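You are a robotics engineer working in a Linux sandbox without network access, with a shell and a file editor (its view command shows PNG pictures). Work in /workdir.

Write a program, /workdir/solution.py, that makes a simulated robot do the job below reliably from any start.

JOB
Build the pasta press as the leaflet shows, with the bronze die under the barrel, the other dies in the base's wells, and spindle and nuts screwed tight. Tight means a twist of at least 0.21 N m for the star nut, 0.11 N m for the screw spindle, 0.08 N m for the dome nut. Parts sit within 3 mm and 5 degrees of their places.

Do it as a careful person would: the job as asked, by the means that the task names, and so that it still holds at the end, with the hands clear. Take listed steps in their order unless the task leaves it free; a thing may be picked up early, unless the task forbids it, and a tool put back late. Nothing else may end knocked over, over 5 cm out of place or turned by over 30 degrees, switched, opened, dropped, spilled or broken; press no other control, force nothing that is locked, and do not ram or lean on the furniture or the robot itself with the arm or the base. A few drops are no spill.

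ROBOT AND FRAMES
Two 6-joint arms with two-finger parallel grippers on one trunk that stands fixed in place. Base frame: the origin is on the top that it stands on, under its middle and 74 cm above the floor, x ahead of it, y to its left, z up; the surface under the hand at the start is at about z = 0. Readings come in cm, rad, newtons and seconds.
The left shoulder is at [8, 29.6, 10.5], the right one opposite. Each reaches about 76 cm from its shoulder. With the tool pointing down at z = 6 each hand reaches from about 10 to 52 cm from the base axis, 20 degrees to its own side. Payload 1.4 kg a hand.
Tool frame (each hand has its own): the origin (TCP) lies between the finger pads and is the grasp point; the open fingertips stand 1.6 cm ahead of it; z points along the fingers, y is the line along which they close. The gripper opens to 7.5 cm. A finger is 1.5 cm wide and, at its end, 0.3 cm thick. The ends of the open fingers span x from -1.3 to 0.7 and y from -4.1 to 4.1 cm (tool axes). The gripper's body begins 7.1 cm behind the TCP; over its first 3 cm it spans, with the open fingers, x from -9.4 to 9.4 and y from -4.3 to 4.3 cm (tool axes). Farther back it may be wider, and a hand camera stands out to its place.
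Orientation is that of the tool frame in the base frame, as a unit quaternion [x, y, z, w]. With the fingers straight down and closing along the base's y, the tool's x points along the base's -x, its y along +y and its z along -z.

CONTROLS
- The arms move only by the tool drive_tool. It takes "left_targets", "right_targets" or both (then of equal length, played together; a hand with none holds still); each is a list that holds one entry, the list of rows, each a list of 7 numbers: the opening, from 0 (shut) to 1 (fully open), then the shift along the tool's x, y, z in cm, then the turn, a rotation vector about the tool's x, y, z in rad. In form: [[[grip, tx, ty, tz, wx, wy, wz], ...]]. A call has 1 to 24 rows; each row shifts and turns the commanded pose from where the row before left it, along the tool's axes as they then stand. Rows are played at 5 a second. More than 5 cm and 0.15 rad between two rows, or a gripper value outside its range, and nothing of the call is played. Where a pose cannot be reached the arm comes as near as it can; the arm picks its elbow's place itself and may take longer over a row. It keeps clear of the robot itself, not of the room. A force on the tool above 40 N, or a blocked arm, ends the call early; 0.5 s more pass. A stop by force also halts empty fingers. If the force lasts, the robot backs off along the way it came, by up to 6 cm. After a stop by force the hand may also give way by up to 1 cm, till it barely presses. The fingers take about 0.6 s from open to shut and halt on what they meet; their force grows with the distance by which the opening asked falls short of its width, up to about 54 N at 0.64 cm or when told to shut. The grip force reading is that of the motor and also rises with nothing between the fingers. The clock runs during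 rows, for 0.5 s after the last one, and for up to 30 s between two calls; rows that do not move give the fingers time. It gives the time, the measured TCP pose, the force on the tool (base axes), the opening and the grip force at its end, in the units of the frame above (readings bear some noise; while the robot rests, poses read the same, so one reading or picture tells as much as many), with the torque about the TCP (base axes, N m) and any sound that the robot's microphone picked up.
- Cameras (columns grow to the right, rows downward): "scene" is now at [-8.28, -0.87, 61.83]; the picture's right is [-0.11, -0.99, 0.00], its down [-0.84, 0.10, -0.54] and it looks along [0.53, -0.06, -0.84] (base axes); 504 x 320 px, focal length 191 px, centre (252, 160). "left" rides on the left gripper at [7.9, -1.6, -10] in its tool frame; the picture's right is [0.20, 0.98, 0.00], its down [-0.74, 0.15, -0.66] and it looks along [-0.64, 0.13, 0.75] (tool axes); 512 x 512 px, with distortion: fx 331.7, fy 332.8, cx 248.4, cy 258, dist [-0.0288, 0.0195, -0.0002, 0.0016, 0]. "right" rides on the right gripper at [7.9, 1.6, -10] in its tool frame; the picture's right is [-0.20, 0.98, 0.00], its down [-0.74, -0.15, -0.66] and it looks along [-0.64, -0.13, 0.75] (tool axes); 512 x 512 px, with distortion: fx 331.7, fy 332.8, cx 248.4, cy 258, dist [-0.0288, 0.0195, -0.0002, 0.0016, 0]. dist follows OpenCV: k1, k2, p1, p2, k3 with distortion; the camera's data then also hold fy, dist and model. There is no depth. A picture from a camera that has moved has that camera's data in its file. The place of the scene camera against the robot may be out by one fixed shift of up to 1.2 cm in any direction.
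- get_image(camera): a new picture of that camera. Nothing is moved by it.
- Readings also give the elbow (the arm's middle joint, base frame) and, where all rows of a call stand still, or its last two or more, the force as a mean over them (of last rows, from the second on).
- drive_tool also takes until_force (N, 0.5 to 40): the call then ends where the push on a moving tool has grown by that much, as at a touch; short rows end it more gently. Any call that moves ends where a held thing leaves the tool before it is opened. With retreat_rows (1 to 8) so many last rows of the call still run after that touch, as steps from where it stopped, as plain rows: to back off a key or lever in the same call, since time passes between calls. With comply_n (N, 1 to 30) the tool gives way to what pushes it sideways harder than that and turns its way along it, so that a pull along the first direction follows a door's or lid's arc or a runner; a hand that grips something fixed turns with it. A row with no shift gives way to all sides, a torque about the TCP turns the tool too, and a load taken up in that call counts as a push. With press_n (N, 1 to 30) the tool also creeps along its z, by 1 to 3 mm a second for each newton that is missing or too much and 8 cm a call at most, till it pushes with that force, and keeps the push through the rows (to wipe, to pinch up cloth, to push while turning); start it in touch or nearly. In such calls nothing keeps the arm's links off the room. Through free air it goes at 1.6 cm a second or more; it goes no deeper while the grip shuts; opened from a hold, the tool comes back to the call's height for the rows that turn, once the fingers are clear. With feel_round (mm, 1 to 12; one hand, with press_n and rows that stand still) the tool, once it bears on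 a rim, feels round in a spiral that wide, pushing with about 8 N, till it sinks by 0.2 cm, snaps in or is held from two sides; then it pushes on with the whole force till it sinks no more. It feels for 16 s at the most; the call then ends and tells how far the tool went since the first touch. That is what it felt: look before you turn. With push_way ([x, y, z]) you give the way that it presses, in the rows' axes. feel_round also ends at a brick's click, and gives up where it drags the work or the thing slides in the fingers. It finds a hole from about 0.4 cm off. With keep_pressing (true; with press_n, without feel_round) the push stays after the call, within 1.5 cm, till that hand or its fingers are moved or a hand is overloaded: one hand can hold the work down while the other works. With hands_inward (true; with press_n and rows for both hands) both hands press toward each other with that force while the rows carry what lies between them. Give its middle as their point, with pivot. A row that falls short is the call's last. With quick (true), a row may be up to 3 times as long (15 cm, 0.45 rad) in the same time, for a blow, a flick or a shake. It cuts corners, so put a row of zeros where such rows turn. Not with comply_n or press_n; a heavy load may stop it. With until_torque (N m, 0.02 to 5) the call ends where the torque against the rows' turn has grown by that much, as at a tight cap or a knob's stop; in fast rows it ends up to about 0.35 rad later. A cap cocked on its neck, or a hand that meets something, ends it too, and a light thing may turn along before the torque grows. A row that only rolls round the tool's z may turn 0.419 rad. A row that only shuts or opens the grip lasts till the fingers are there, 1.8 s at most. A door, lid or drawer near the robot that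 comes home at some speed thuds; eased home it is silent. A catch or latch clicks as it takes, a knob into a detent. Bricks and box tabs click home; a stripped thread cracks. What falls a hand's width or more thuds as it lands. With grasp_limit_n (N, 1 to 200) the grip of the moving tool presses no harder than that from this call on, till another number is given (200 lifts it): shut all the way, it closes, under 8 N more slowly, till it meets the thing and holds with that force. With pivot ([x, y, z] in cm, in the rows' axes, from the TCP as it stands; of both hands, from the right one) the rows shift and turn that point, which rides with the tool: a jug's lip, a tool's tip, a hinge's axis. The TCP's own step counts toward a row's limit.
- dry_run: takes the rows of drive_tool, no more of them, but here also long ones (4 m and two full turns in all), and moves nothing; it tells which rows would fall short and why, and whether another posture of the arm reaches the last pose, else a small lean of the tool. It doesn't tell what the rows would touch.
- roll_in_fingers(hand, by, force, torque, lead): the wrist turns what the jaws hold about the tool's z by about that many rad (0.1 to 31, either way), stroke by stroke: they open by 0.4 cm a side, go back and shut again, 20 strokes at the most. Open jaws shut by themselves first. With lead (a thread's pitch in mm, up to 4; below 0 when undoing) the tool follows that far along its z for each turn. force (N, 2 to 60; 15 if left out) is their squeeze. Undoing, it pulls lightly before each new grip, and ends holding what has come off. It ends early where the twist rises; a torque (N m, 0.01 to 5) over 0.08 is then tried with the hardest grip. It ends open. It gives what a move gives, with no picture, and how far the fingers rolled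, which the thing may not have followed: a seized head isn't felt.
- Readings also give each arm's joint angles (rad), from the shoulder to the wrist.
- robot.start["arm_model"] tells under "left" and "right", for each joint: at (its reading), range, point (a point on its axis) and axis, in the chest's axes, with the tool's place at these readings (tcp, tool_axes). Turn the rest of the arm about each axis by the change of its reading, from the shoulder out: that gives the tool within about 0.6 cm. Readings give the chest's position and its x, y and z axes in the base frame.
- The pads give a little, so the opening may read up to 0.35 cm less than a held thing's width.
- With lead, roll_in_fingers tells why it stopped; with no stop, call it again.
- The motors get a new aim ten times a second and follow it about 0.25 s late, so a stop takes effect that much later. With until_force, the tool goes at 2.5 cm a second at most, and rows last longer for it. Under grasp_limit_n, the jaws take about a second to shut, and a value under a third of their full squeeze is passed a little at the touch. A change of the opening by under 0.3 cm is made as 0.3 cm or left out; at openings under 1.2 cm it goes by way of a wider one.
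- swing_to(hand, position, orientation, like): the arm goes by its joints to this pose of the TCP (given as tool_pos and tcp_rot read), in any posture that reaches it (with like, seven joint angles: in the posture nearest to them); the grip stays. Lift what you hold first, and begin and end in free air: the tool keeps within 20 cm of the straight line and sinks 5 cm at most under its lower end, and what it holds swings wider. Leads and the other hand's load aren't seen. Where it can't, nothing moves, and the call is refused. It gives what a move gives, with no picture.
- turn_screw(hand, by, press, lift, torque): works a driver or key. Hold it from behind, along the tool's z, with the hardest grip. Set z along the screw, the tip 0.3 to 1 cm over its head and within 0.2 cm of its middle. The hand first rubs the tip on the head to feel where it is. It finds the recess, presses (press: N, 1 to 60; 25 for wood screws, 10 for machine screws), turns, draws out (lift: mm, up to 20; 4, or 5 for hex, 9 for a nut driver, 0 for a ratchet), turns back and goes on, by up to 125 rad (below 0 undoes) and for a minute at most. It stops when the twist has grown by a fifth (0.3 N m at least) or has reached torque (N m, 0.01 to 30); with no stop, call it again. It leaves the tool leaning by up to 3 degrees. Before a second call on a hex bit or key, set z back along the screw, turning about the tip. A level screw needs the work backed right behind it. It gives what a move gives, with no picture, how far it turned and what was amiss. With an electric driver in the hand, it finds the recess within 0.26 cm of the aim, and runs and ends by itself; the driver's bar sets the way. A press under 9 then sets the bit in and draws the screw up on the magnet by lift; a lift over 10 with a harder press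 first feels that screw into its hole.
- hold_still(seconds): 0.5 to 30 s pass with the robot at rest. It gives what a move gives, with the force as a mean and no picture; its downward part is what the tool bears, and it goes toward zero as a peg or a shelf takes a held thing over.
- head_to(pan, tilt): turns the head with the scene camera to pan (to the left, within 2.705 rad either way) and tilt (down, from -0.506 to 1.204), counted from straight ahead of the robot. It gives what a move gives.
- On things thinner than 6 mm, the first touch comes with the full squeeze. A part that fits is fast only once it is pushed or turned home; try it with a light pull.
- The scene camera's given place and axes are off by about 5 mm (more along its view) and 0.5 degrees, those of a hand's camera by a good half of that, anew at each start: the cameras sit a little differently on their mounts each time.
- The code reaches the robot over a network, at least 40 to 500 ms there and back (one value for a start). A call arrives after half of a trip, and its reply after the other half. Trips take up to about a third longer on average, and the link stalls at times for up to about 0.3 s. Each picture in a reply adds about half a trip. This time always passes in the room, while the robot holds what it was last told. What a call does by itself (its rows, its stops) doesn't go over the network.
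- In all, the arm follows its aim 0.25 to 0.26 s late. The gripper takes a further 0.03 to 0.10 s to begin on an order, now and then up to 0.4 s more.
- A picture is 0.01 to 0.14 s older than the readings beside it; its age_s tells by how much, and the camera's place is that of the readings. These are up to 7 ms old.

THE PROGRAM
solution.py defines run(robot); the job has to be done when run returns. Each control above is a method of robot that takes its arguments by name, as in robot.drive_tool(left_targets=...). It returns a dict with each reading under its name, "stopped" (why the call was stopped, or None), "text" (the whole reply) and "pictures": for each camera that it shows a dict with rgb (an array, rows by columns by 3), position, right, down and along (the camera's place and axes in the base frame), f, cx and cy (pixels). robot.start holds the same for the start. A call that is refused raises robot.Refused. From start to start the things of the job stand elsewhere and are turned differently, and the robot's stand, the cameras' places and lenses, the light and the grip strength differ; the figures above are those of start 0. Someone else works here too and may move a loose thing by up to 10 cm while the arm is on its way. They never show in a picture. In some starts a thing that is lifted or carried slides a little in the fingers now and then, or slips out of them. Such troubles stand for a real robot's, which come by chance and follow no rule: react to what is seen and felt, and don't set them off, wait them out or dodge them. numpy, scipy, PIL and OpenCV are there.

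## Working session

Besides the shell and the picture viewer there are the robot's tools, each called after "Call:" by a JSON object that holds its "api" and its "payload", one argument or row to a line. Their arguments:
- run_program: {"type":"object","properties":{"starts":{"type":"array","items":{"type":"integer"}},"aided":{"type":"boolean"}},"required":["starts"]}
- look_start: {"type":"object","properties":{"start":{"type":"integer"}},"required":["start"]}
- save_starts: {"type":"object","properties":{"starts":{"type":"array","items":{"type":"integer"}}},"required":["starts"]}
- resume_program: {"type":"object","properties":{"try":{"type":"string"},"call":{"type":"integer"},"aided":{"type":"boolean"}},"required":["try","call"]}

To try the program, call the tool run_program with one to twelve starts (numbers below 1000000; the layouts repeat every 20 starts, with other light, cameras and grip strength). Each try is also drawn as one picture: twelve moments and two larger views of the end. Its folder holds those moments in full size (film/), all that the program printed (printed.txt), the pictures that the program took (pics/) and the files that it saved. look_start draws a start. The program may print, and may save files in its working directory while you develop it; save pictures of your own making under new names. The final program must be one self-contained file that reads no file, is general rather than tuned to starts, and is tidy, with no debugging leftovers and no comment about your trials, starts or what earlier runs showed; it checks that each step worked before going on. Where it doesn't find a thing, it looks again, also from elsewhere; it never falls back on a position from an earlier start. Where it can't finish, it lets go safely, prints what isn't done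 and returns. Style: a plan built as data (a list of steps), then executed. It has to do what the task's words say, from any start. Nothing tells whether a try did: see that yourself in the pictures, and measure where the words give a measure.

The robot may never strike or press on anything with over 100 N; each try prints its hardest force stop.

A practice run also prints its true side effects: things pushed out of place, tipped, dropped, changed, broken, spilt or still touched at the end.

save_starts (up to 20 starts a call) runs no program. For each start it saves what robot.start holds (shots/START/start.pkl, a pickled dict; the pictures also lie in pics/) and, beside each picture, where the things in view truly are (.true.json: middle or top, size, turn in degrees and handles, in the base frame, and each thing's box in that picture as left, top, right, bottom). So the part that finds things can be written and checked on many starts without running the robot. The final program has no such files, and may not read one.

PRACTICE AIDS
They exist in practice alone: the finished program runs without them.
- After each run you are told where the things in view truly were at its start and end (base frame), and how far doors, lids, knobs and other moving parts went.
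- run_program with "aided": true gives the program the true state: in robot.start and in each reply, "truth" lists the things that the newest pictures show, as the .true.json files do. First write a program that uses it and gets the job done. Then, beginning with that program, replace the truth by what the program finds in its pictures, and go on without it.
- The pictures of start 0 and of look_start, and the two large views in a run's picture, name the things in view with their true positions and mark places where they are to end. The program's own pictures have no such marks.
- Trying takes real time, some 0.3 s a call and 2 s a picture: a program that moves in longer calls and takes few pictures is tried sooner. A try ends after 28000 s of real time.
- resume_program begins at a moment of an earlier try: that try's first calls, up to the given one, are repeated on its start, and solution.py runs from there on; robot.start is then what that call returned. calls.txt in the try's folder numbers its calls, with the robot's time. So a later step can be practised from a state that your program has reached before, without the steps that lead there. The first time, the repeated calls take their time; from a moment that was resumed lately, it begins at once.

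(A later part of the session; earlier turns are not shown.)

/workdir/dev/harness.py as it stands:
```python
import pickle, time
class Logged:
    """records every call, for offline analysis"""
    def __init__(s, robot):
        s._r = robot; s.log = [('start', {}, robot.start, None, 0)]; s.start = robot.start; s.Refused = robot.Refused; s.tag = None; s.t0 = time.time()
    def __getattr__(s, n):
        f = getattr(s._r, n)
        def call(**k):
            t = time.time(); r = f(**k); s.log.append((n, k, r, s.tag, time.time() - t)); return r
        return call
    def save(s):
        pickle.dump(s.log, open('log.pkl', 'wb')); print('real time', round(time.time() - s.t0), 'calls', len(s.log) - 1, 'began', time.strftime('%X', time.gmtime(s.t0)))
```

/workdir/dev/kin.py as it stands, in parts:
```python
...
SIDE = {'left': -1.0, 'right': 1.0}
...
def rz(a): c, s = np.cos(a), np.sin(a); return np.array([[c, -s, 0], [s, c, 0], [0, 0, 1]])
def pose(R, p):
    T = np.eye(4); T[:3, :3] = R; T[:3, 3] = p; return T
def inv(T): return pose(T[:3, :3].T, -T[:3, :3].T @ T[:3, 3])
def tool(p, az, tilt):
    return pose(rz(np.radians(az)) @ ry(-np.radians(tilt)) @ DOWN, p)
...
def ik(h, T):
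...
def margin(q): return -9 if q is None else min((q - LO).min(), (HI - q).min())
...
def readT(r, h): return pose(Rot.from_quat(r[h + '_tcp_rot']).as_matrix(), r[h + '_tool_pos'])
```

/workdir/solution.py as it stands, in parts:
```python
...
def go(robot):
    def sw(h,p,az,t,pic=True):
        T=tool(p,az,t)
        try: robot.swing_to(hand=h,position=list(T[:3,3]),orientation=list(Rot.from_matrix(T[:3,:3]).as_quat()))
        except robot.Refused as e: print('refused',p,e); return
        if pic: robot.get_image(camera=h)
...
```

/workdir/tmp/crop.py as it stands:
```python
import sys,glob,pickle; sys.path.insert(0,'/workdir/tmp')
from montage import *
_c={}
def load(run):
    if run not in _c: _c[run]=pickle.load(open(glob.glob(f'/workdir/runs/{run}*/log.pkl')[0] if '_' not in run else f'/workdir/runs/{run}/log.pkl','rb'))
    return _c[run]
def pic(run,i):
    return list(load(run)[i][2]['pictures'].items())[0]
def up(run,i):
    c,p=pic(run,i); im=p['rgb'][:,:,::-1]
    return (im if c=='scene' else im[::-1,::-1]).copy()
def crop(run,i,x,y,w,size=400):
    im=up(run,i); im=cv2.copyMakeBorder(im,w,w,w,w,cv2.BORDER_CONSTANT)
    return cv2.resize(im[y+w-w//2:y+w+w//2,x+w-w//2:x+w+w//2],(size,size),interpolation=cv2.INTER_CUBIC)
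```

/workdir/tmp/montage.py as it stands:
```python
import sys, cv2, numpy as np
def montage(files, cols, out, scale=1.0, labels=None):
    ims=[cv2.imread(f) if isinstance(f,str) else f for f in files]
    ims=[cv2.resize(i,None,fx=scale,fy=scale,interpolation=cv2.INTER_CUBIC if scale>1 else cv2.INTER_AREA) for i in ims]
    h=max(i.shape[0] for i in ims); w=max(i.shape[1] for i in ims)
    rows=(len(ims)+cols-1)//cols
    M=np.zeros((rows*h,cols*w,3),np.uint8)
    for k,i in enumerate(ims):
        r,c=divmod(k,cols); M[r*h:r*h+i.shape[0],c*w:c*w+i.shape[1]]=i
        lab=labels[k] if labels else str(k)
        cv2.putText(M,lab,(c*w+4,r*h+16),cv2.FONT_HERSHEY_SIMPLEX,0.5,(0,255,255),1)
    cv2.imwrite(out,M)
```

View /workdir/tmp/m0.png

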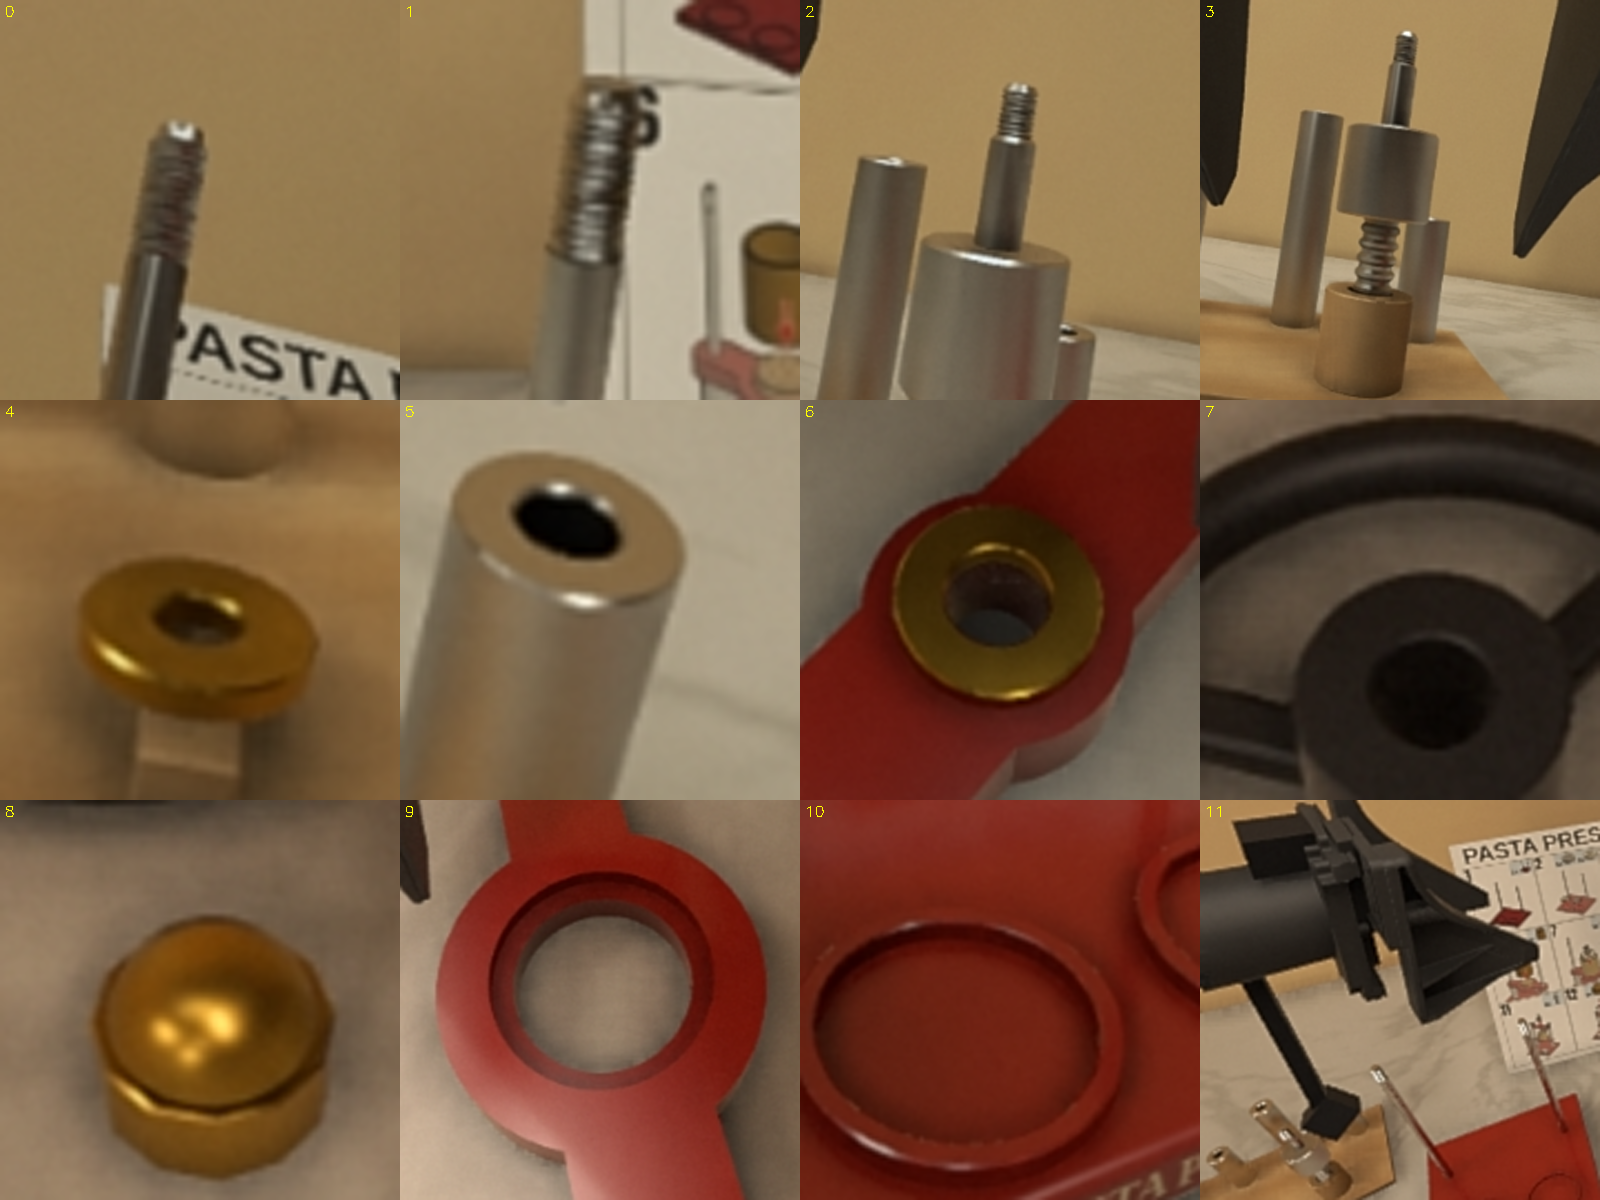

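```bash
cd /workdir
cat > dev/vis.py <<'E'
import cv2
from kin import *

def skew(v):
    z = np.zeros(len(v))
    return np.stack([z, -v[:, 2], v[:, 1], v[:, 2], z, -v[:, 0], -v[:, 1], v[:, 0], z], 1).reshape(-1, 3, 3)
def apply(T, P): return P @ T[:3, :3].T + T[:3, 3]
def nudge(T, d, pivot):
    R = Rot.from_rotvec(d[3:]).as_matrix()
    return pose(R @ T[:3, :3], R @ (T[:3, 3] - pivot) + pivot + d[:3])

class View:
    def __init__(self, pic):
        self.rgb = pic['rgb']
        R = np.column_stack([pic['right'], pic['down'], pic['along']])
        self.T = pose(Rot.from_matrix(R).as_matrix(), pic['position'])
        self.f = np.array([pic['f'], pic.get('fy', pic['f'])])
        self.c = np.array([pic['cx'], pic['cy']]) - 0.5
        self.dist = np.array(pic.get('dist', np.zeros(5)))
        self.free = np.ones(self.rgb.shape[:2], np.uint8)
        self.img = cv2.GaussianBlur(self.rgb.astype(np.float32), (0, 0), 0.7)
        self.maps = None
    def project(self, P, T=None):
        C = apply(inv(self.T if T is None else T), P)
        z = np.maximum(C[..., 2], 0.5)
        x, y = np.clip(C[..., 0] / z, -3, 3), np.clip(C[..., 1] / z, -3, 3)
        k1, k2, p1, p2, _ = self.dist
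        r2 = x * x + y * y; g = 1 + k1 * r2 + k2 * r2 * r2
        u = np.stack([x * g + 2 * p1 * x * y + p2 * (r2 + 2 * x * x), y * g + p1 * (r2 + 2 * y * y) + 2 * p2 * x * y], -1)
        return np.where(C[..., 2:] > 0.5, u * self.f + self.c, -999)
    def ray(self, uv):
        K = np.array([[self.f[0], 0, self.c[0]], [0, self.f[1], self.c[1]], [0, 0, 1]])
        xy = cv2.undistortPoints(np.array(uv, float).reshape(-1, 1, 2), K, self.dist)[:, 0]
        return np.column_stack([xy, np.ones(len(xy))]) @ self.T[:3, :3].T
    def on_plane(self, uv, z):
        d = self.ray(uv)
        return self.T[:3, 3] + d * ((z - self.T[2, 3]) / d[:, 2:])
    def sees(self, uv):
        h, w = self.free.shape
        ok = (uv[..., 0] > 3) & (uv[..., 0] < w - 4) & (uv[..., 1] > 3) & (uv[..., 1] < h - 4)
        return ok & (self.free[np.clip(uv[..., 1], 0, h - 1).astype(int), np.clip(uv[..., 0], 0, w - 1).astype(int)] > 0)
    def edge_maps(self):
        if self.maps is None:
            img = cv2.GaussianBlur(self.img, (0, 0), 0.7)
            gx, gy = cv2.Sobel(img, -1, 1, 0, scale=1 / 8), cv2.Sobel(img, -1, 0, 1, scale=1 / 8)
            a, b = (gx * gx - gy * gy).sum(2), 2 * (gx * gy).sum(2)
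            m = np.sqrt(np.hypot(a, b)); angle = np.arctan2(b, a)
            v, u = np.indices(m.shape, np.float32); du, dv = np.cos(angle / 2), np.sin(angle / 2)
            ridge = (m >= cv2.remap(m, u + du, v + dv, cv2.INTER_LINEAR)) & (m >= cv2.remap(m, u - du, v - dv, cv2.INTER_LINEAR))
            self.floor = 2.0 * float(np.median(m)) + 1.5
            w = ridge * (m * m / (m * m + self.floor ** 2)) * self.free
            ab = np.dstack([w * np.cos(angle), w * np.sin(angle)]).astype(np.float32)
            self.maps = {s: cv2.GaussianBlur(ab, (0, 0), s) * (2.5 * s) for s in (1, 2, 4)}
        return self.maps

def inside(solid, P, grow=0.0):
    return distance(solid, P) < grow
def distance(solid, P):
    kind, x, y, a, b, z0, z1 = solid[:7]
    dz = np.maximum(z0 - P[..., 2], P[..., 2] - z1)
    if kind == 'box':
        dx, dy = np.abs(P[..., 0] - x) - a, np.abs(P[..., 1] - y) - b
        dr = np.hypot(np.maximum(dx, 0), np.maximum(dy, 0)) + np.minimum(np.maximum(dx, dy), 0)
    else:
        r = np.hypot(P[..., 0] - x, P[..., 1] - y)
        dr = np.maximum(r - a, b - r) if b else r - a
    return np.hypot(np.maximum(dr, 0), np.maximum(dz, 0)) + np.minimum(np.maximum(dr, dz), 0)

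def blocked(solid, P, eye, shrink):
    kind, x, y, a, b, z0, z1 = solid[:7]
    D = eye - P; D = np.where(np.abs(D) < 1e-9, 1e-9, D); O = P - [x, y, 0]
    def slab(k, lo, hi):
        s, t = (lo - O[:, k]) / D[:, k], (hi - O[:, k]) / D[:, k]
        return np.minimum(s, t), np.maximum(s, t)
    def tube(r):
        A = D[:, 0] ** 2 + D[:, 1] ** 2; B = O[:, 0] * D[:, 0] + O[:, 1] * D[:, 1]
        root = np.sqrt(np.maximum(B * B - A * (O[:, 0] ** 2 + O[:, 1] ** 2 - r * r), 0))
        return (-B - root) / A, (-B + root) / A
    lo, hi = slab(2, z0 + shrink, z1 - shrink)
    spans = [slab(0, shrink - a, a - shrink), slab(1, shrink - b, b - shrink)] if kind == 'box' else [tube(a - shrink)]
    for s, t in spans + [(0, 1)]:
        lo, hi = np.maximum(lo, s), np.minimum(hi, t)
    hit = lo < hi
    if kind != 'box' and b:
        s, t = tube(b + shrink)
        hit &= ~((s <= lo) & (t >= hi))
    return hit

def outline(shape, eye, step):
    """Points, tangents on the edges of a shape as seen from eye (shape frame)."""
    out = []
    def circle(x, y, r, z, side, up):
        t = np.linspace(0, 2 * np.pi, int(np.clip(2 * np.pi * r / step, 12, 72)), endpoint=False)
        n = np.column_stack([np.cos(t), np.sin(t), 0 * t])
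        out.append((n * r + [x, y, z], n[:, [1, 0, 2]] * [-1, 1, 0], n * side + [0, 0, up]))
    def line(p, q, probe):
        p, q = np.array(p, float), np.array(q, float)
        n = int(np.clip(np.linalg.norm(q - p) / step, 1, 40)); t = (np.arange(n)[:, None] + 0.5) / n
        out.append((p + t * (q - p), np.tile((q - p) / np.linalg.norm(q - p), (n, 1)), np.tile(probe, (n, 1))))
    for kind, x, y, a, b, z0, z1 in shape:
        if kind == 'box':
            for s in (-1, 1):
                for z, up in ((z0, 1), (z1, -1)):
                    line([x - a, y + s * b, z], [x + a, y + s * b, z], [0, s, up])
                    line([x + s * a, y - b, z], [x + s * a, y + b, z], [s, 0, up])
                for t in (-1, 1):
                    line([x + s * a, y + t * b, z0], [x + s * a, y + t * b, z1], [s, t, 0])
        elif kind == 'cyl':
            for z, up in ((z0, 1), (z1, -1)):
                circle(x, y, a, z, 1, up)
                if b: circle(x, y, b, z, -1, up)
            d = eye[:2] - [x, y]
            for s in (-1, 1):
                t = np.arctan2(d[1], d[0]) + s * np.arccos(min(1, a / np.hypot(*d)))
                n = np.array([np.cos(t), np.sin(t), 0])
                line(n * a + [x, y, z0], n * a + [x, y, z1], n)
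        elif kind == 'hole':
            circle(x, y, a, z1, 0, 1)
        elif kind == 'torus':
            t = np.linspace(0, 2 * np.pi, 60, endpoint=False); n = np.column_stack([np.cos(t), np.sin(t), 0 * t])
            C = n * (a + b) / 2 + [x, y, (z0 + z1) / 2]; along = n[:, [1, 0, 2]] * [-1, 1, 0]
            side = np.cross(along, eye - C); side /= np.linalg.norm(side, axis=1)[:, None]
            for s in (-1, 1): out.append((C + s * side * (a - b) / 2, along, s * side))
        elif kind == 'dome':
            C = np.array([x, y, z1 - a]); w = (eye - C) / np.linalg.norm(eye - C)
            u = np.cross(w, [0, 0, 1]); u /= np.linalg.norm(u); v = np.cross(u, w)
            t = np.linspace(0.1, np.pi - 0.1, 20)[:, None]; n = np.cos(t) * u + np.sin(t) * v
            out.append((C + a * n, np.cos(t) * v - np.sin(t) * u, n))
    P, D, probe = (np.concatenate(c) for c in zip(*out))
    keep = np.ones(len(P), bool)
    for solid in shape:
        if solid[0] in ('box', 'cyl'):
            keep &= ~inside(solid, P + 0.04 * probe) & ~blocked(solid, P, eye, 0.02)
    return P[keep], D[keep]

def edges(view, shape, T, others=(), spacing=4):
    """World points, pixels and pixel normals of the visible edges of a shape at pose T."""
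    eye = view.T[:3, 3]
    P, D = outline(shape, apply(inv(T), eye), spacing * np.linalg.norm(eye - T[:3, 3]) / view.f[0])
    P, D = apply(T, P), D @ T[:3, :3].T
    uv = view.project(P); t = view.project(P + 0.01 * D) - uv
    size = np.linalg.norm(t, axis=1)
    keep = view.sees(uv) & (size > 0.002 * view.f[0] / np.linalg.norm(P - eye, axis=1))
    for other, To in others:
        Q, e = apply(inv(To), P), apply(inv(To), eye)
        for solid in other:
            if solid[0] != 'hole': keep &= ~blocked(solid, Q, e, 0.02)
    t = t[keep] / size[keep, None]
    return P[keep], uv[keep], t[:, ::-1] * [-1, 1]

def motion(view, P, pivot):
    """Pixel motion (n, 2, 6) of world points under a small shift and turn about pivot."""
    C = apply(inv(view.T), P); z = C[:, 2]
    J = np.zeros((len(P), 2, 3)); J[:, 0, 0] = view.f[0] / z; J[:, 1, 1] = view.f[1] / z
    J[:, :, 2] = -C[:, :2] * view.f / z[:, None] ** 2
    J = J @ view.T[:3, :3].T
    return np.concatenate([J, -J @ skew(P - pivot)], 2)

def profiles(view, uv, n, reach):
    """Colour change along each normal, at half-pixel steps."""
    s = np.arange(-reach - 0.5, reach + 0.75, 0.5); acc = 0
    for k in (-1.5, 0, 1.5):
        X = (uv[:, None] + s[None, :, None] * n[:, None] + k * (n[:, ::-1] * [-1, 1])[:, None]).astype(np.float32)
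        acc = acc + cv2.remap(view.img, X[..., 0], X[..., 1], cv2.INTER_CUBIC, borderMode=cv2.BORDER_REPLICATE) / 3
    return s[1:-1], np.linalg.norm(acc[:, 2:] - acc[:, :-2], axis=2)

def peaks(view, uv, n, reach):
    """Offsets and weights of the edges found along each normal."""
    s, g = profiles(view, uv, n, reach)
    a, b, c = g[:, :-2], g[:, 1:-1], g[:, 2:]
    top = (b > a) & (b >= c)
    view.edge_maps()
    w = top * b * b / (b * b + view.floor ** 2) * (0.35 + 0.65 * b / (g.max(1, keepdims=True) + 1e-6))
    return s[1:-1] + 0.25 * (a - c) / np.minimum(a - 2 * b + c, -1e-6) * top, w

def search(view, shape, T, spread, pivot, others=(), count=3, rng=np.random.default_rng(1)):
    """Best moves of a shape, drawn from a Gaussian with the 6 x k factor spread."""
    P, uv, n = edges(view, shape, T, others, 5)
    if len(P) < 8: return []
    pick = rng.permutation(len(P))[:160]; P, uv, n = P[pick], uv[pick], n[pick]
    J = motion(view, P, pivot) @ spread
    k = spread.shape[1]; Jf = J.reshape(-1, k).astype(np.float32)
    H = np.einsum('nik,nil->kl', J, J) / len(P)
    val, vec = np.linalg.eigh(H)
    ang = np.column_stack([n[:, 0] ** 2 - n[:, 1] ** 2, 2 * n[:, 0] * n[:, 1]]).astype(np.float32)
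    uv = uv.astype(np.float32)
    def score(Z, s):
        X = uv + (Z.astype(np.float32) @ Jf.T).reshape(len(Z), -1, 2)
        ab = cv2.remap(view.edge_maps()[s], X[..., 0], X[..., 1], cv2.INTER_LINEAR)
        return np.minimum((ab * ang).sum(2), 0.8).mean(1) - 0.004 * (Z * Z).sum(1)
    wide = np.sqrt(np.maximum(val, 1e-9))
    Z = rng.standard_normal((int(np.clip(12 * np.prod(np.maximum(wide / 4, 1)), 200, 12000)), k)) * 1.3; Z[0] = 0
    for s, keep, jitter in ((4, 40, 4), (4, 30, 3), (2, 24, 2), (2, 16, 1.5), (2, 12, 1), (1, 8, 0.8), (1, 6, 0.5), (1, count, 0)):
        S = score(Z, s); order = np.argsort(-S); Y = (Z @ vec) * wide; best = []
        while len(order) and len(best) < keep:
            best.append(order[0]); order = order[np.linalg.norm(Y[order] - Y[order[0]], axis=1) > 1.5 * s + 1]
        Z, S = Z[best], S[best]
        if jitter:
            step = (rng.standard_normal((len(Z), 30, k)) * np.minimum(jitter / wide, 0.6)) @ vec.T
            step[:, 0] = 0
            Z = (Z[:, None] + step).reshape(-1, k)
    return [(sc, spread @ z) for sc, z in zip(S, Z)]

def refine(view, shape, T, spread, pivot, start=None, others=(), rounds=(4, 3, 3)):
    """Subpixel fit of a shape's pose; gives the move, the share of edge points matched and their number."""
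    z = np.zeros(spread.shape[1]) if start is None else np.linalg.lstsq(spread, start, rcond=None)[0]
    share, count, H = 0.0, 0, np.eye(len(z))
    for i, reach in enumerate(rounds):
        d = spread @ z
        P, uv, n = edges(view, shape, nudge(T, d, pivot), others)
        if len(P) < 8: return d, 0.0, 0, H
        J = np.einsum('ni,nij->nj', n, motion(view, P, pivot + d[:3])) @ spread
        at, w = peaks(view, uv, n, reach); dz = np.zeros(len(z))
        for sigma in ((1.5, 1.2, 1.0, 0.8) if i == 0 else (0.9, 0.7, 0.7, 0.7)):
            p = w * np.exp(-0.5 * ((at - (J @ dz)[:, None]) / sigma) ** 2)
            total = p.sum(1); weight = total / (total + 0.15) / 1.2 ** 2
            target = (p * at).sum(1) / (total + 1e-9)
            H = (J.T * weight) @ J + np.eye(len(z))
            dz = np.linalg.solve(H, J.T @ (weight * target) - z)
        z = z + dz; share, count = float(np.mean(np.minimum(total / 0.6, 1))), len(P)
    return spread @ z, share, count, H

def locate(view, shape, T, spread, pivot, others=()):
    fits = [refine(view, shape, T, spread, pivot, d, others) for _, d in search(view, shape, T, spread, pivot, others)]
    return max(fits, key=lambda f: f[1]) if fits else (np.zeros(6), 0.0, 0, None)
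E
cat > dev/draw.py <<'E'
from vis import *
def draw(view, items, scale=2, box=None, flip=True):
    im = cv2.resize(view.rgb[:, :, ::-1], None, fx=scale, fy=scale, interpolation=cv2.INTER_CUBIC)
    for k, (shape, T) in enumerate(items):
        P, uv, n = edges(view, shape, T, [o for j, o in enumerate(items) if j != k])
        for u in (uv + 0.5) * scale - 0.5:
            cv2.circle(im, (int(u[0] * 16), int(u[1] * 16)), 14, [(0, 255, 0), (255, 255, 0), (255, 0, 255)][k % 3], -1, cv2.LINE_AA, 4)
    if box is not None:
        x, y, w = box; im = cv2.copyMakeBorder(im, *[int(w * scale)] * 4, cv2.BORDER_CONSTANT)
        x, y, w = int((x + w) * scale), int((y + w) * scale), int(w * scale / 2); im = im[y - w:y + w, x - w:x + w]
    return (im[::-1, ::-1] if flip and view.rgb.shape[0] == 512 else im).copy()
E
cat > tmp/t.py <<'E'
import sys; sys.path[:0]=['dev','tmp']
from draw import *; from crop import *
import time
np.set_printoptions(precision=2,suppress=True,linewidth=200)
def press(rx_=3.5,ry_=6.2): return [('box',0,0,7.75,8.5,0,1.2)]+[('cyl',rx_,s*ry_,0.4,0,1.2,21.6) for s in(-1,1)]+[('cyl',-4,s*3.6,2.9,2.55,1.2,1.6) for s in (-1,1)]
T=pose(rz(np.radians(3)),[31,10.1,0])
ims=[]
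for run,i in [('005_start41',22),('005_start41',43),('005_start41',20),('005_start1',22),('005_start1',43),('005_start21',22)]:
    v=View(pic(run,i)[1]); t=time.time()
    piv=v.T[:3,3]+12*v.T[:3,2]
    d,sh,n,H=locate(v,press(),T,np.diag([.5,.5,.5,.04,.04,.04]),piv)
    print(d[:3],np.degrees(d[3:]),sh,n,time.time()-t)
    ims.append(draw(v,[(press(),nudge(T,d,piv))],1.3))
montage(ims,3,'tmp/m0.png')
E
python3 tmp/t.py
```

```text
[-0.3  -0.67  1.02] [-1.45 -1.57 -0.21] 0.6431855805017352 756 0.4129495620727539
[-0.85  0.73  1.06] [ 1.02 -2.17 -2.92] 0.6863021351481817 700 0.14199137687683105
[-0.6  -0.29  0.54] [-1.72 -2.55 -0.43] 0.7832640591427745 285 0.1314561367034912
[-0.23 -1.02  1.13] [-1.32 -1.2  -0.46] 0.6126766819810234 755 0.26461029052734375
[-0.14  1.19  0.89] [ 1.55 -2.12 -2.68] 0.6708357936709625 691 0.14568090438842773
[ 0.02 -0.82  1.11] [-1.38 -0.9  -0.37] 0.5070116406942384 749 0.23712635040283203
```

View /workdir/tmp/m0.png

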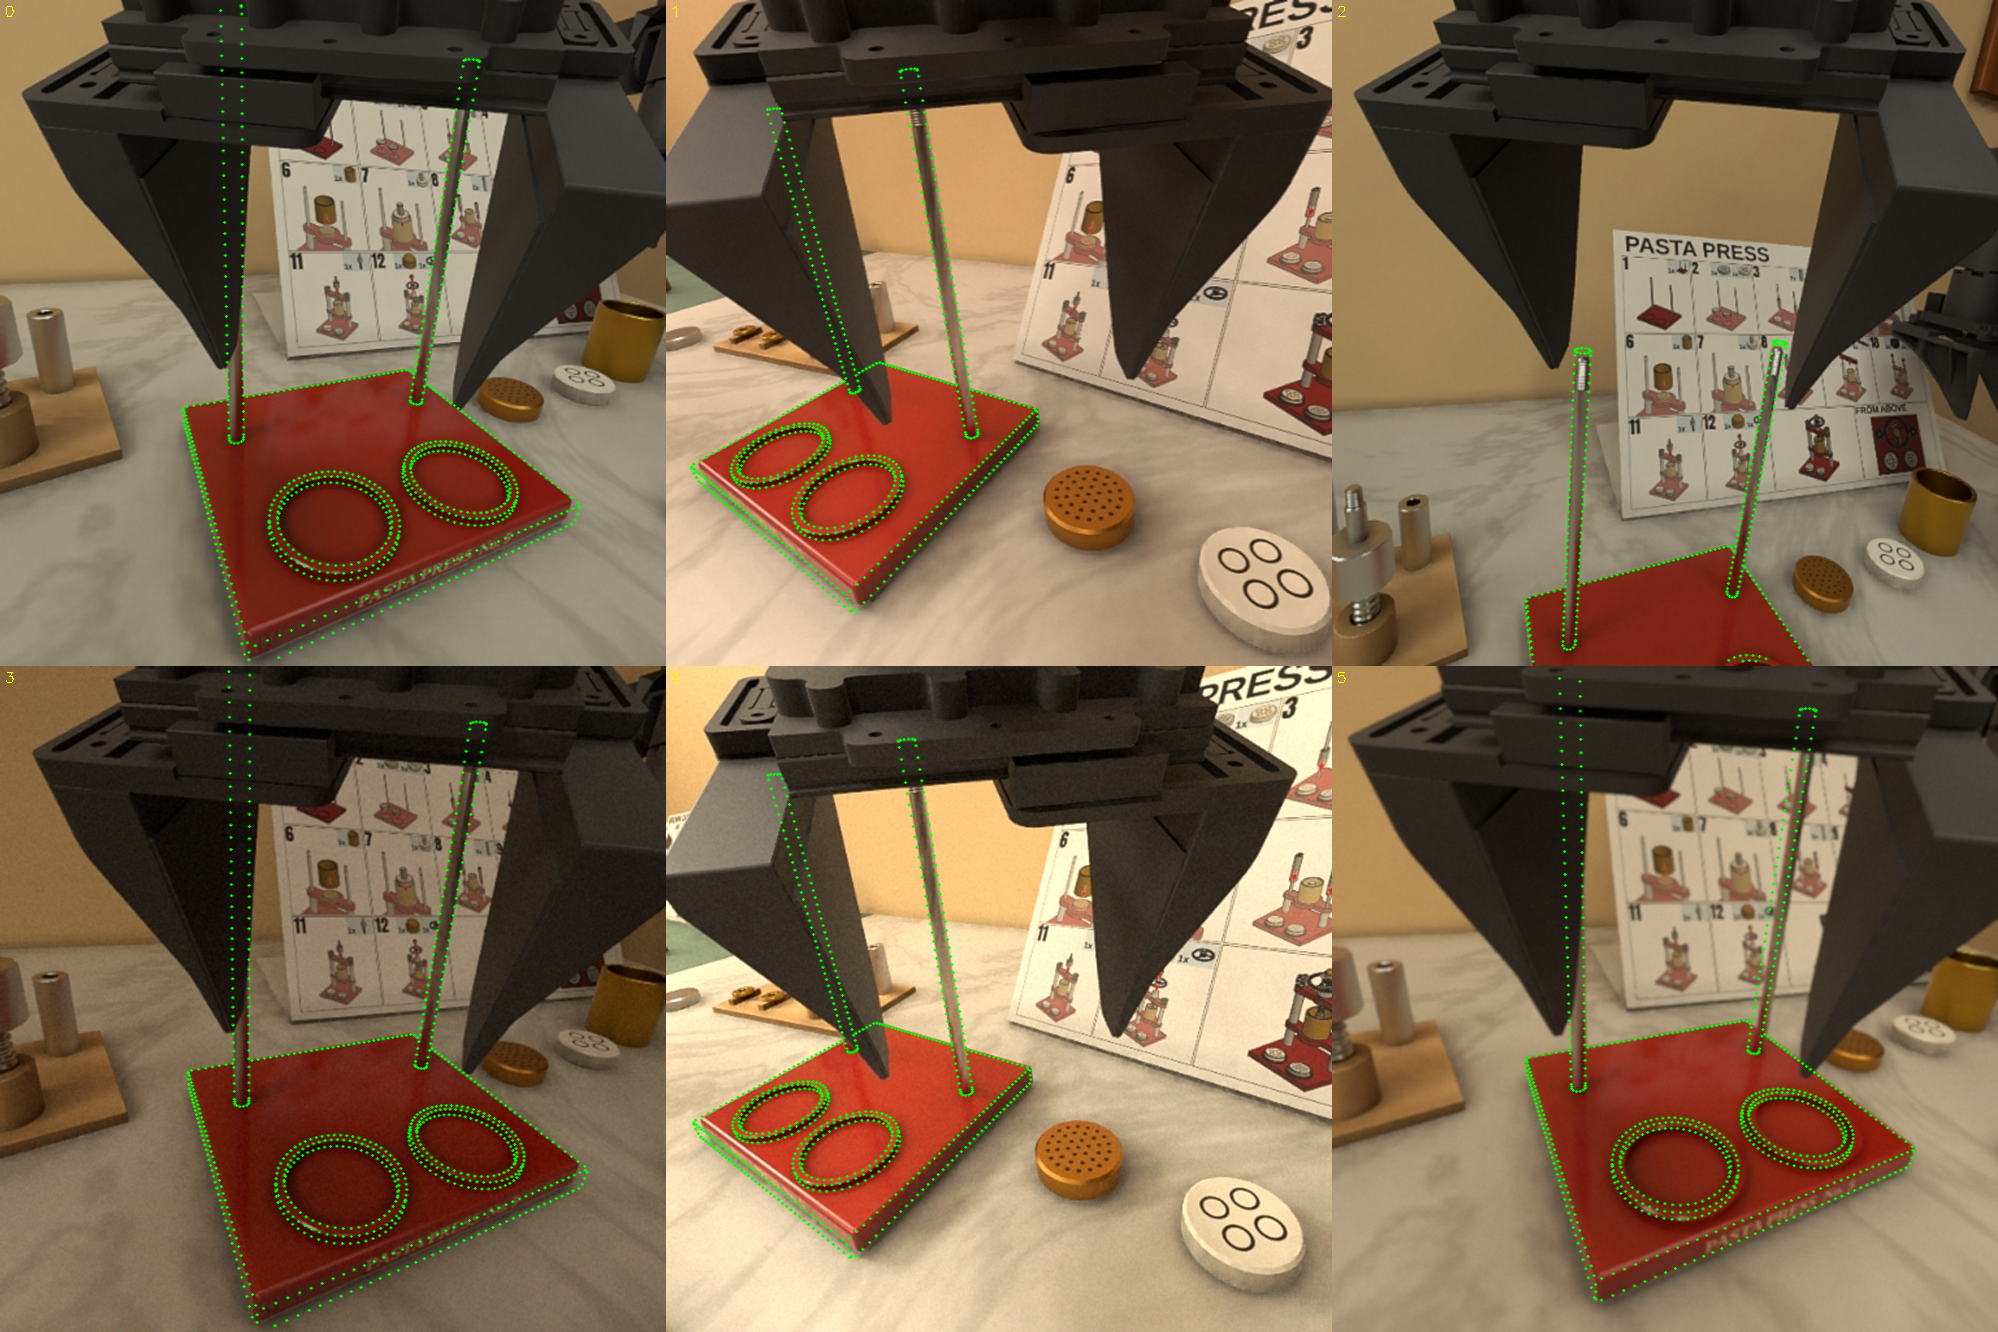

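```bash
cd /workdir; cat > solution.py <<'E'
import sys; sys.path.insert(0,'/workdir/dev')
from kin import *
from harness import Logged
np.set_printoptions(precision=2,suppress=True,linewidth=200)
def rows(A,B,grip,step=2.0,turn=0.08,n=None):
    d=B[:3,3]-A[:3,3]; w=Rot.from_matrix(A[:3,:3].T@B[:3,:3]).as_rotvec()
    n=n or max(1,int(np.ceil(max(np.linalg.norm(d)/step,np.linalg.norm(w)/turn))))
    out=[];R=A[:3,:3]
    for i in range(n):
        out.append([grip]+list(R.T@d/n)+list(w/n)); R=R@Rot.from_rotvec(w/n).as_matrix()
    return [[float(x) for x in r] for r in out]
def run(robot):
    robot=Logged(robot)
    try: go(robot)
    finally: robot.save()
def go(robot):
    C={h:readT(robot.start,h) for h in SIDE}; G={h:1.0 for h in SIDE}
    def mv(h,p,az,t,g=None,**k):
        T=tool(p,az,t); G[h]=G[h] if g is None else g
        r=robot.drive_tool(**{h+'_targets':[rows(C[h],T,G[h],3,0.1)]},**k); C[h]=T
        if r['stopped']: print(r['stopped'])
        return r
    def sw(h,p,az,t):
        T=tool(p,az,t); robot.swing_to(hand=h,position=list(T[:3,3]),orientation=list(Rot.from_matrix(T[:3,:3]).as_quat())); C[h]=T
    L,R='left','right'
    mv(L,(39.8,29.4,19),0,20); sw(L,(36,36,30),15,55); sw(R,(30,-25,28),-5,60)
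    for g in (1.0,0.65,0.3,0.0):
        z=[[[g,0,0,0,0,0,0]]*3]
        r=robot.drive_tool(left_targets=z,right_targets=z); print(g,r['left_grip_width'],r['right_grip_width'],r['left_grip_force'])
        robot.get_image(camera=L); robot.get_image(camera=R)
    G[L]=G[R]=0.0
    sw(R,(36,-12,30),0,50); mv(R,(36,-12,30),0,50,1.0); sw(L,(29,8,42),-75,55); robot.get_image(camera=L)
    sw(R,(32,-8,33),40,80); robot.get_image(camera=L)
    sw(R,(32,-10,27),60,50); robot.get_image(camera=L)
    sw(L,(24,24,28),-40,45); robot.get_image(camera='scene')
    mv(R,(31.6,0.3,19),50,45); r=mv(R,(34.8,4.1,19),50,45); robot.get_image(camera=R); robot.get_image(camera=L)
    r=mv(R,(34.8,4.1,19),50,45,0.0,grasp_limit_n=20); print('width',r['right_grip_width'],r['right_grip_force'])
    for dx in (0,1,2,3,4,0,-2,-3,-4,0):
        r=mv(R,(34.8+dx,4.1,19),50,45)
        print(dx,r['right_tool_pos'],r['right_force'],r['right_grip_width'],[(t['centre'],t['yaw'],t['tilt']) for t in r['truth'] if t['name']=='press base'])
    mv(R,(34.8,4.1,19),50,45,1.0); mv(R,(30,-2,20),50,45)
E
```

```text
(no output)
```

Call:
{"api": "run_program", "payload": {
  "starts": [41],
  "aided": true
}}

```text
start 41: the program crashed; ended at 20 s after 18 calls; force stops 0; side effects: none; picture: runs/006_start41/film.png
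truly, at the start (base frame, cm): press base middle [31.0, 10.1, 10.8], turned -87.0 degrees; short pillar middle [42.7, 36.8, 3.6], turned -77.0 degrees; long pillar middle [41.5, 42.2, 5.6], turned -77.0 degrees; brass washer middle [35.5, 40.8, 1.8], turned -77.0 degrees; short pillar middle [45.2, 26.1, 3.6], turned -77.0 degrees; long pillar middle [43.9, 31.4, 5.6], turned -77.0 degrees; brass washer middle [36.7, 35.4, 1.8], turned -77.0 degrees; die plate middle [17.4, -11.3, 0.7], turned -121.0 degrees; crosshead bar middle [13.4, 16.6, 1.1], turned -91.0 degrees; bronze die middle [34.0, -4.5, 0.7], turned -110.0 degrees; white die middle [34.0, -12.7, 0.7], turned -85.0 degrees; brass barrel middle [36.3, -20.2, 3.1], turned -91.0 degrees; nylon piston middle [27.4, -25.3, 2.5], turned -108.0 degrees; hand wheel middle [33.0, -35.9, 1.2], turned -86.0 degrees; star nut middle [18.8, 32.4, 1.0], turned -78.0 degrees; screw spindle middle [38.2, 27.4, 6.8], turned -77.0 degrees
truly, at the end (base frame, cm): press base middle [31.0, 10.1, 10.8], turned -87.0 degrees; short pillar middle [42.7, 36.8, 3.6], turned -77.0 degrees; long pillar middle [41.5, 42.2, 5.6], turned -77.0 degrees; brass washer middle [35.5, 40.8, 1.8], turned -77.0 degrees; short pillar middle [45.2, 26.1, 3.6], turned -77.0 degrees; long pillar middle [43.9, 31.4, 5.6], turned -77.0 degrees; brass washer middle [36.7, 35.4, 1.8], turned -77.0 degrees; die plate middle [17.4, -11.3, 0.7], turned -121.0 degrees; crosshead bar middle [13.4, 16.6, 1.1], turned -91.0 degrees; bronze die middle [34.0, -4.5, 0.7], turned -110.0 degrees; white die middle [34.0, -12.7, 0.7], turned -85.0 degrees; steel die middle [31.0, 51.2, 0.7], turned -66.0 degrees; brass barrel middle [36.3, -20.2, 3.1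], turned -91.0 degrees; nylon piston middle [27.4, -25.3, 2.5], turned -108.0 degrees; hand wheel middle [33.0, -35.9, 1.2], turned -86.0 degrees; star nut middle [18.8, 32.4, 1.0], turned -78.0 degrees
1.0 7.5 7.5 0.2
0.65 4.9 4.9 0.1
0.3 2.3 2.3 0.2
0.0 0.0 0.0 46.0
real time 29 calls 17 began 08:52:04
Traceback (most recent call last):
  File "solution.py", line 14, in run
    try: go(robot)
         ~~^^^^^^^
  File "solution.py", line 32, in go
    sw(R,(36,-12,30),0,50); mv(R,(36,-12,30),0,50,1.0); sw(L,(29,8,42),-75,55); robot.get_image(camera=L)
                                                        ~~^^^^^^^^^^^^^^^^^^^^
  File "solution.py", line 24, in sw
    T=tool(p,az,t); robot.swing_to(hand=h,position=list(T[:3,3]),orientation=list(Rot.from_matrix(T[:3,:3]).as_quat())); C[h]=T
                    ~~~~~~~~~~~~~~^^^^^^^^^^^^^^^^^^^^^^^^^^^^^^^^^^^^^^^^^^^^^^^^^^^^^^^^^^^^^^^^^^^^^^^^^^^^^^^^^^^^^
  File "/workdir/dev/harness.py", line 9, in call
    t = time.time(); r = f(**k); s.log.append((n, k, r, s.tag, time.time() - t)); return r
                         ~^^^^^
Refused: it found no way there; nothing moved
```

```bash
cd /workdir; python3 - <<'E'
s=open('solution.py').read()
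s=s.replace("sw(L,(29,8,42),-75,55)","sw(L,(30,8,38),-70,62)")
s=s.replace("""        T=tool(p,az,t); robot.swing_to(hand=h,position=list(T[:3,3]),orientation=list(Rot.from_matrix(T[:3,:3]).as_quat())); C[h]=T""","""        T=tool(p,az,t)
        try: robot.swing_to(hand=h,position=list(T[:3,3]),orientation=list(Rot.from_matrix(T[:3,:3]).as_quat())); C[h]=T
        except robot.Refused as e: print('refused',p)""")
s=s.replace("sw(R,(36,-12,30),0,50); mv(R,(36,-12,30),0,50,1.0)","sw(R,(40,-12,27),0,50); mv(R,(40,-12,27),0,50,1.0)")
open('solution.py','w').write(s)
import sys; sys.path.insert(0,'dev')
from kin import *
for h,p,a,t in [('left',(30,8,38),-70,62),('left',(28,8,36),-65,62),('right',(40,-12,27),0,50),('right',(32,-8,33),40,80),('right',(32,-10,27),60,50),('left',(24,24,28),-40,45),('right',(31.6,.3,19),50,45)]: print(margin(ik(h,tool(p,a,t))))
E
```

```text
0.38574615575713356
0.526215164610361
0.5807652576286957
0.9572012966244137
0.584747164040172
0.17879178731842393
0.9019655933537574
```

Call:
{"api": "run_program", "payload": {
  "starts": [41],
  "aided": true
}}

```text
start 41: the program ran to its end; ended at 52 s after 42 calls; force stops 0; side effects: none; picture: runs/007_start41/film.png
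truly, at the start (base frame, cm): press base middle [31.0, 10.1, 10.8], turned -87.0 degrees; short pillar middle [42.7, 36.8, 3.6], turned -77.0 degrees; long pillar middle [41.5, 42.2, 5.6], turned -77.0 degrees; brass washer middle [35.5, 40.8, 1.8], turned -77.0 degrees; short pillar middle [45.2, 26.1, 3.6], turned -77.0 degrees; long pillar middle [43.9, 31.4, 5.6], turned -77.0 degrees; brass washer middle [36.7, 35.4, 1.8], turned -77.0 degrees; die plate middle [17.4, -11.3, 0.7], turned -121.0 degrees; crosshead bar middle [13.4, 16.6, 1.1], turned -91.0 degrees; bronze die middle [34.0, -4.5, 0.7], turned -110.0 degrees; white die middle [34.0, -12.7, 0.7], turned -85.0 degrees; brass barrel middle [36.3, -20.2, 3.1], turned -91.0 degrees; nylon piston middle [27.4, -25.3, 2.5], turned -108.0 degrees; hand wheel middle [33.0, -35.9, 1.2], turned -86.0 degrees; star nut middle [18.8, 32.4, 1.0], turned -78.0 degrees; screw spindle middle [38.2, 27.4, 6.8], turned -77.0 degrees
truly, at the end (base frame, cm): press base middle [30.6, 9.7, 10.8], turned -90.0 degrees; short pillar middle [42.7, 36.8, 3.6], turned -77.0 degrees; long pillar middle [41.5, 42.2, 5.6], turned -77.0 degrees; brass washer middle [35.5, 40.8, 1.8], turned -77.0 degrees; short pillar middle [45.2, 26.1, 3.6], turned -77.0 degrees; long pillar middle [43.9, 31.4, 5.6], turned -77.0 degrees; brass washer middle [36.7, 35.4, 1.8], turned -77.0 degrees; die plate middle [17.4, -11.3, 0.7], turned -121.0 degrees; crosshead bar middle [13.4, 16.6, 1.1], turned -91.0 degrees; bronze die middle [34.0, -4.5, 0.7], turned -110.0 degrees; white die middle [34.0, -12.7, 0.7], turned -85.0 degrees; steel die middle [31.0, 51.2, 0.7], turned -66.0 degrees; brass barrel middle [36.3, -20.2, 3.1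], turned -91.0 degrees; nylon piston middle [27.4, -25.3, 2.5], turned -108.0 degrees; hand wheel middle [33.0, -35.9, 1.2], turned -86.0 degrees; star nut middle [18.8, 32.4, 1.0], turned -78.0 degrees
1.0 7.5 7.5 0.2
0.65 4.9 4.9 0.1
0.3 2.3 2.3 0.0
0.0 0.0 0.0 45.7
width 0.78 43.7
0 [33.92, 4.07, 18.52] [-4.7, -3.9, -0.2] 0.78 [([31.0, 10.1, 10.8], -87.0, 0)]
1 [34.0, 4.03, 18.51] [-9.6, -5.1, -0.4] 0.78 [([31.0, 10.1, 10.8], -87.0, 0)]
2 [34.11, 4.01, 18.5] [-11.7, -4.9, -0.5] 0.78 [([31.0, 10.1, 10.8], -87.0, 0)]
3 [34.43, 3.96, 18.51] [-13.4, -4.4, 0.3] 0.78 [([31.1, 10.1, 10.9], -87.0, 1)]
4 [34.86, 3.97, 18.58] [-14.0, -5.6, 0.2] 0.78 [([31.4, 10.1, 11.1], -87.0, 2)]
0 [33.97, 4.07, 18.55] [1.9, 3.9, 5.2] 0.78 [([31.0, 10.1, 10.8], -87.0, 0)]
-2 [33.65, 4.29, 18.63] [8.3, 5.7, 1.7] 0.78 [([31.0, 10.1, 10.8], -87.0, 0)]
-3 [33.4, 4.27, 18.66] [10.7, 5.9, 0.1] 0.78 [([30.9, 10.0, 10.8], -88.0, 0)]
-4 [32.87, 3.96, 18.69] [10.3, 2.7, -0.7] 0.78 [([30.7, 9.7, 10.8], -90.0, 0)]
0 [33.27, 3.55, 18.54] [-8.1, -4.9, -0.6] 0.78 [([30.6, 9.7, 10.8], -90.0, 0)]
real time 75 calls 42 began 08:53:17
```

```bash
cd /workdir
python3 -c "
import sys; sys.path.insert(0,'tmp')
from crop import *
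r='007_start41'; L=load(r)
I=[i for i,l in enumerate(L) if l[0]=='get_image']; print(I)
print([(l[2].get('right_grip_force'),l[2].get('right_grip_width')) for l in L[28:]])
ims=[pic(r,i)[1]['rgb'][:,:,::-1] for i in I]
ims=[(255*(i/255.)**0.6).astype(np.uint8) for i in ims]
montage([ims[k] for k in (0,1,4,5)],2,'tmp/m0.png',scale=1.6,labels=[str(I[k]) for k in (0,1,4,5)])
montage([ims[k][::-1,::-1] for k in (8,9,10,12,13)]+[ims[11]],3,'tmp/m1.png',scale=1.2)
"
```

```text
[5, 6, 8, 9, 11, 12, 14, 15, 19, 21, 23, 25, 28, 29]
[(None, None), (None, None), (43.7, 0.78), (43.0, 0.78), (43.7, 0.78), (43.5, 0.78), (43.7, 0.78), (43.5, 0.78), (43.7, 0.78), (43.4, 0.78), (43.9, 0.78), (43.3, 0.78), (43.2, 0.78), (0.0, 7.5), (0.1, 7.5)]
```

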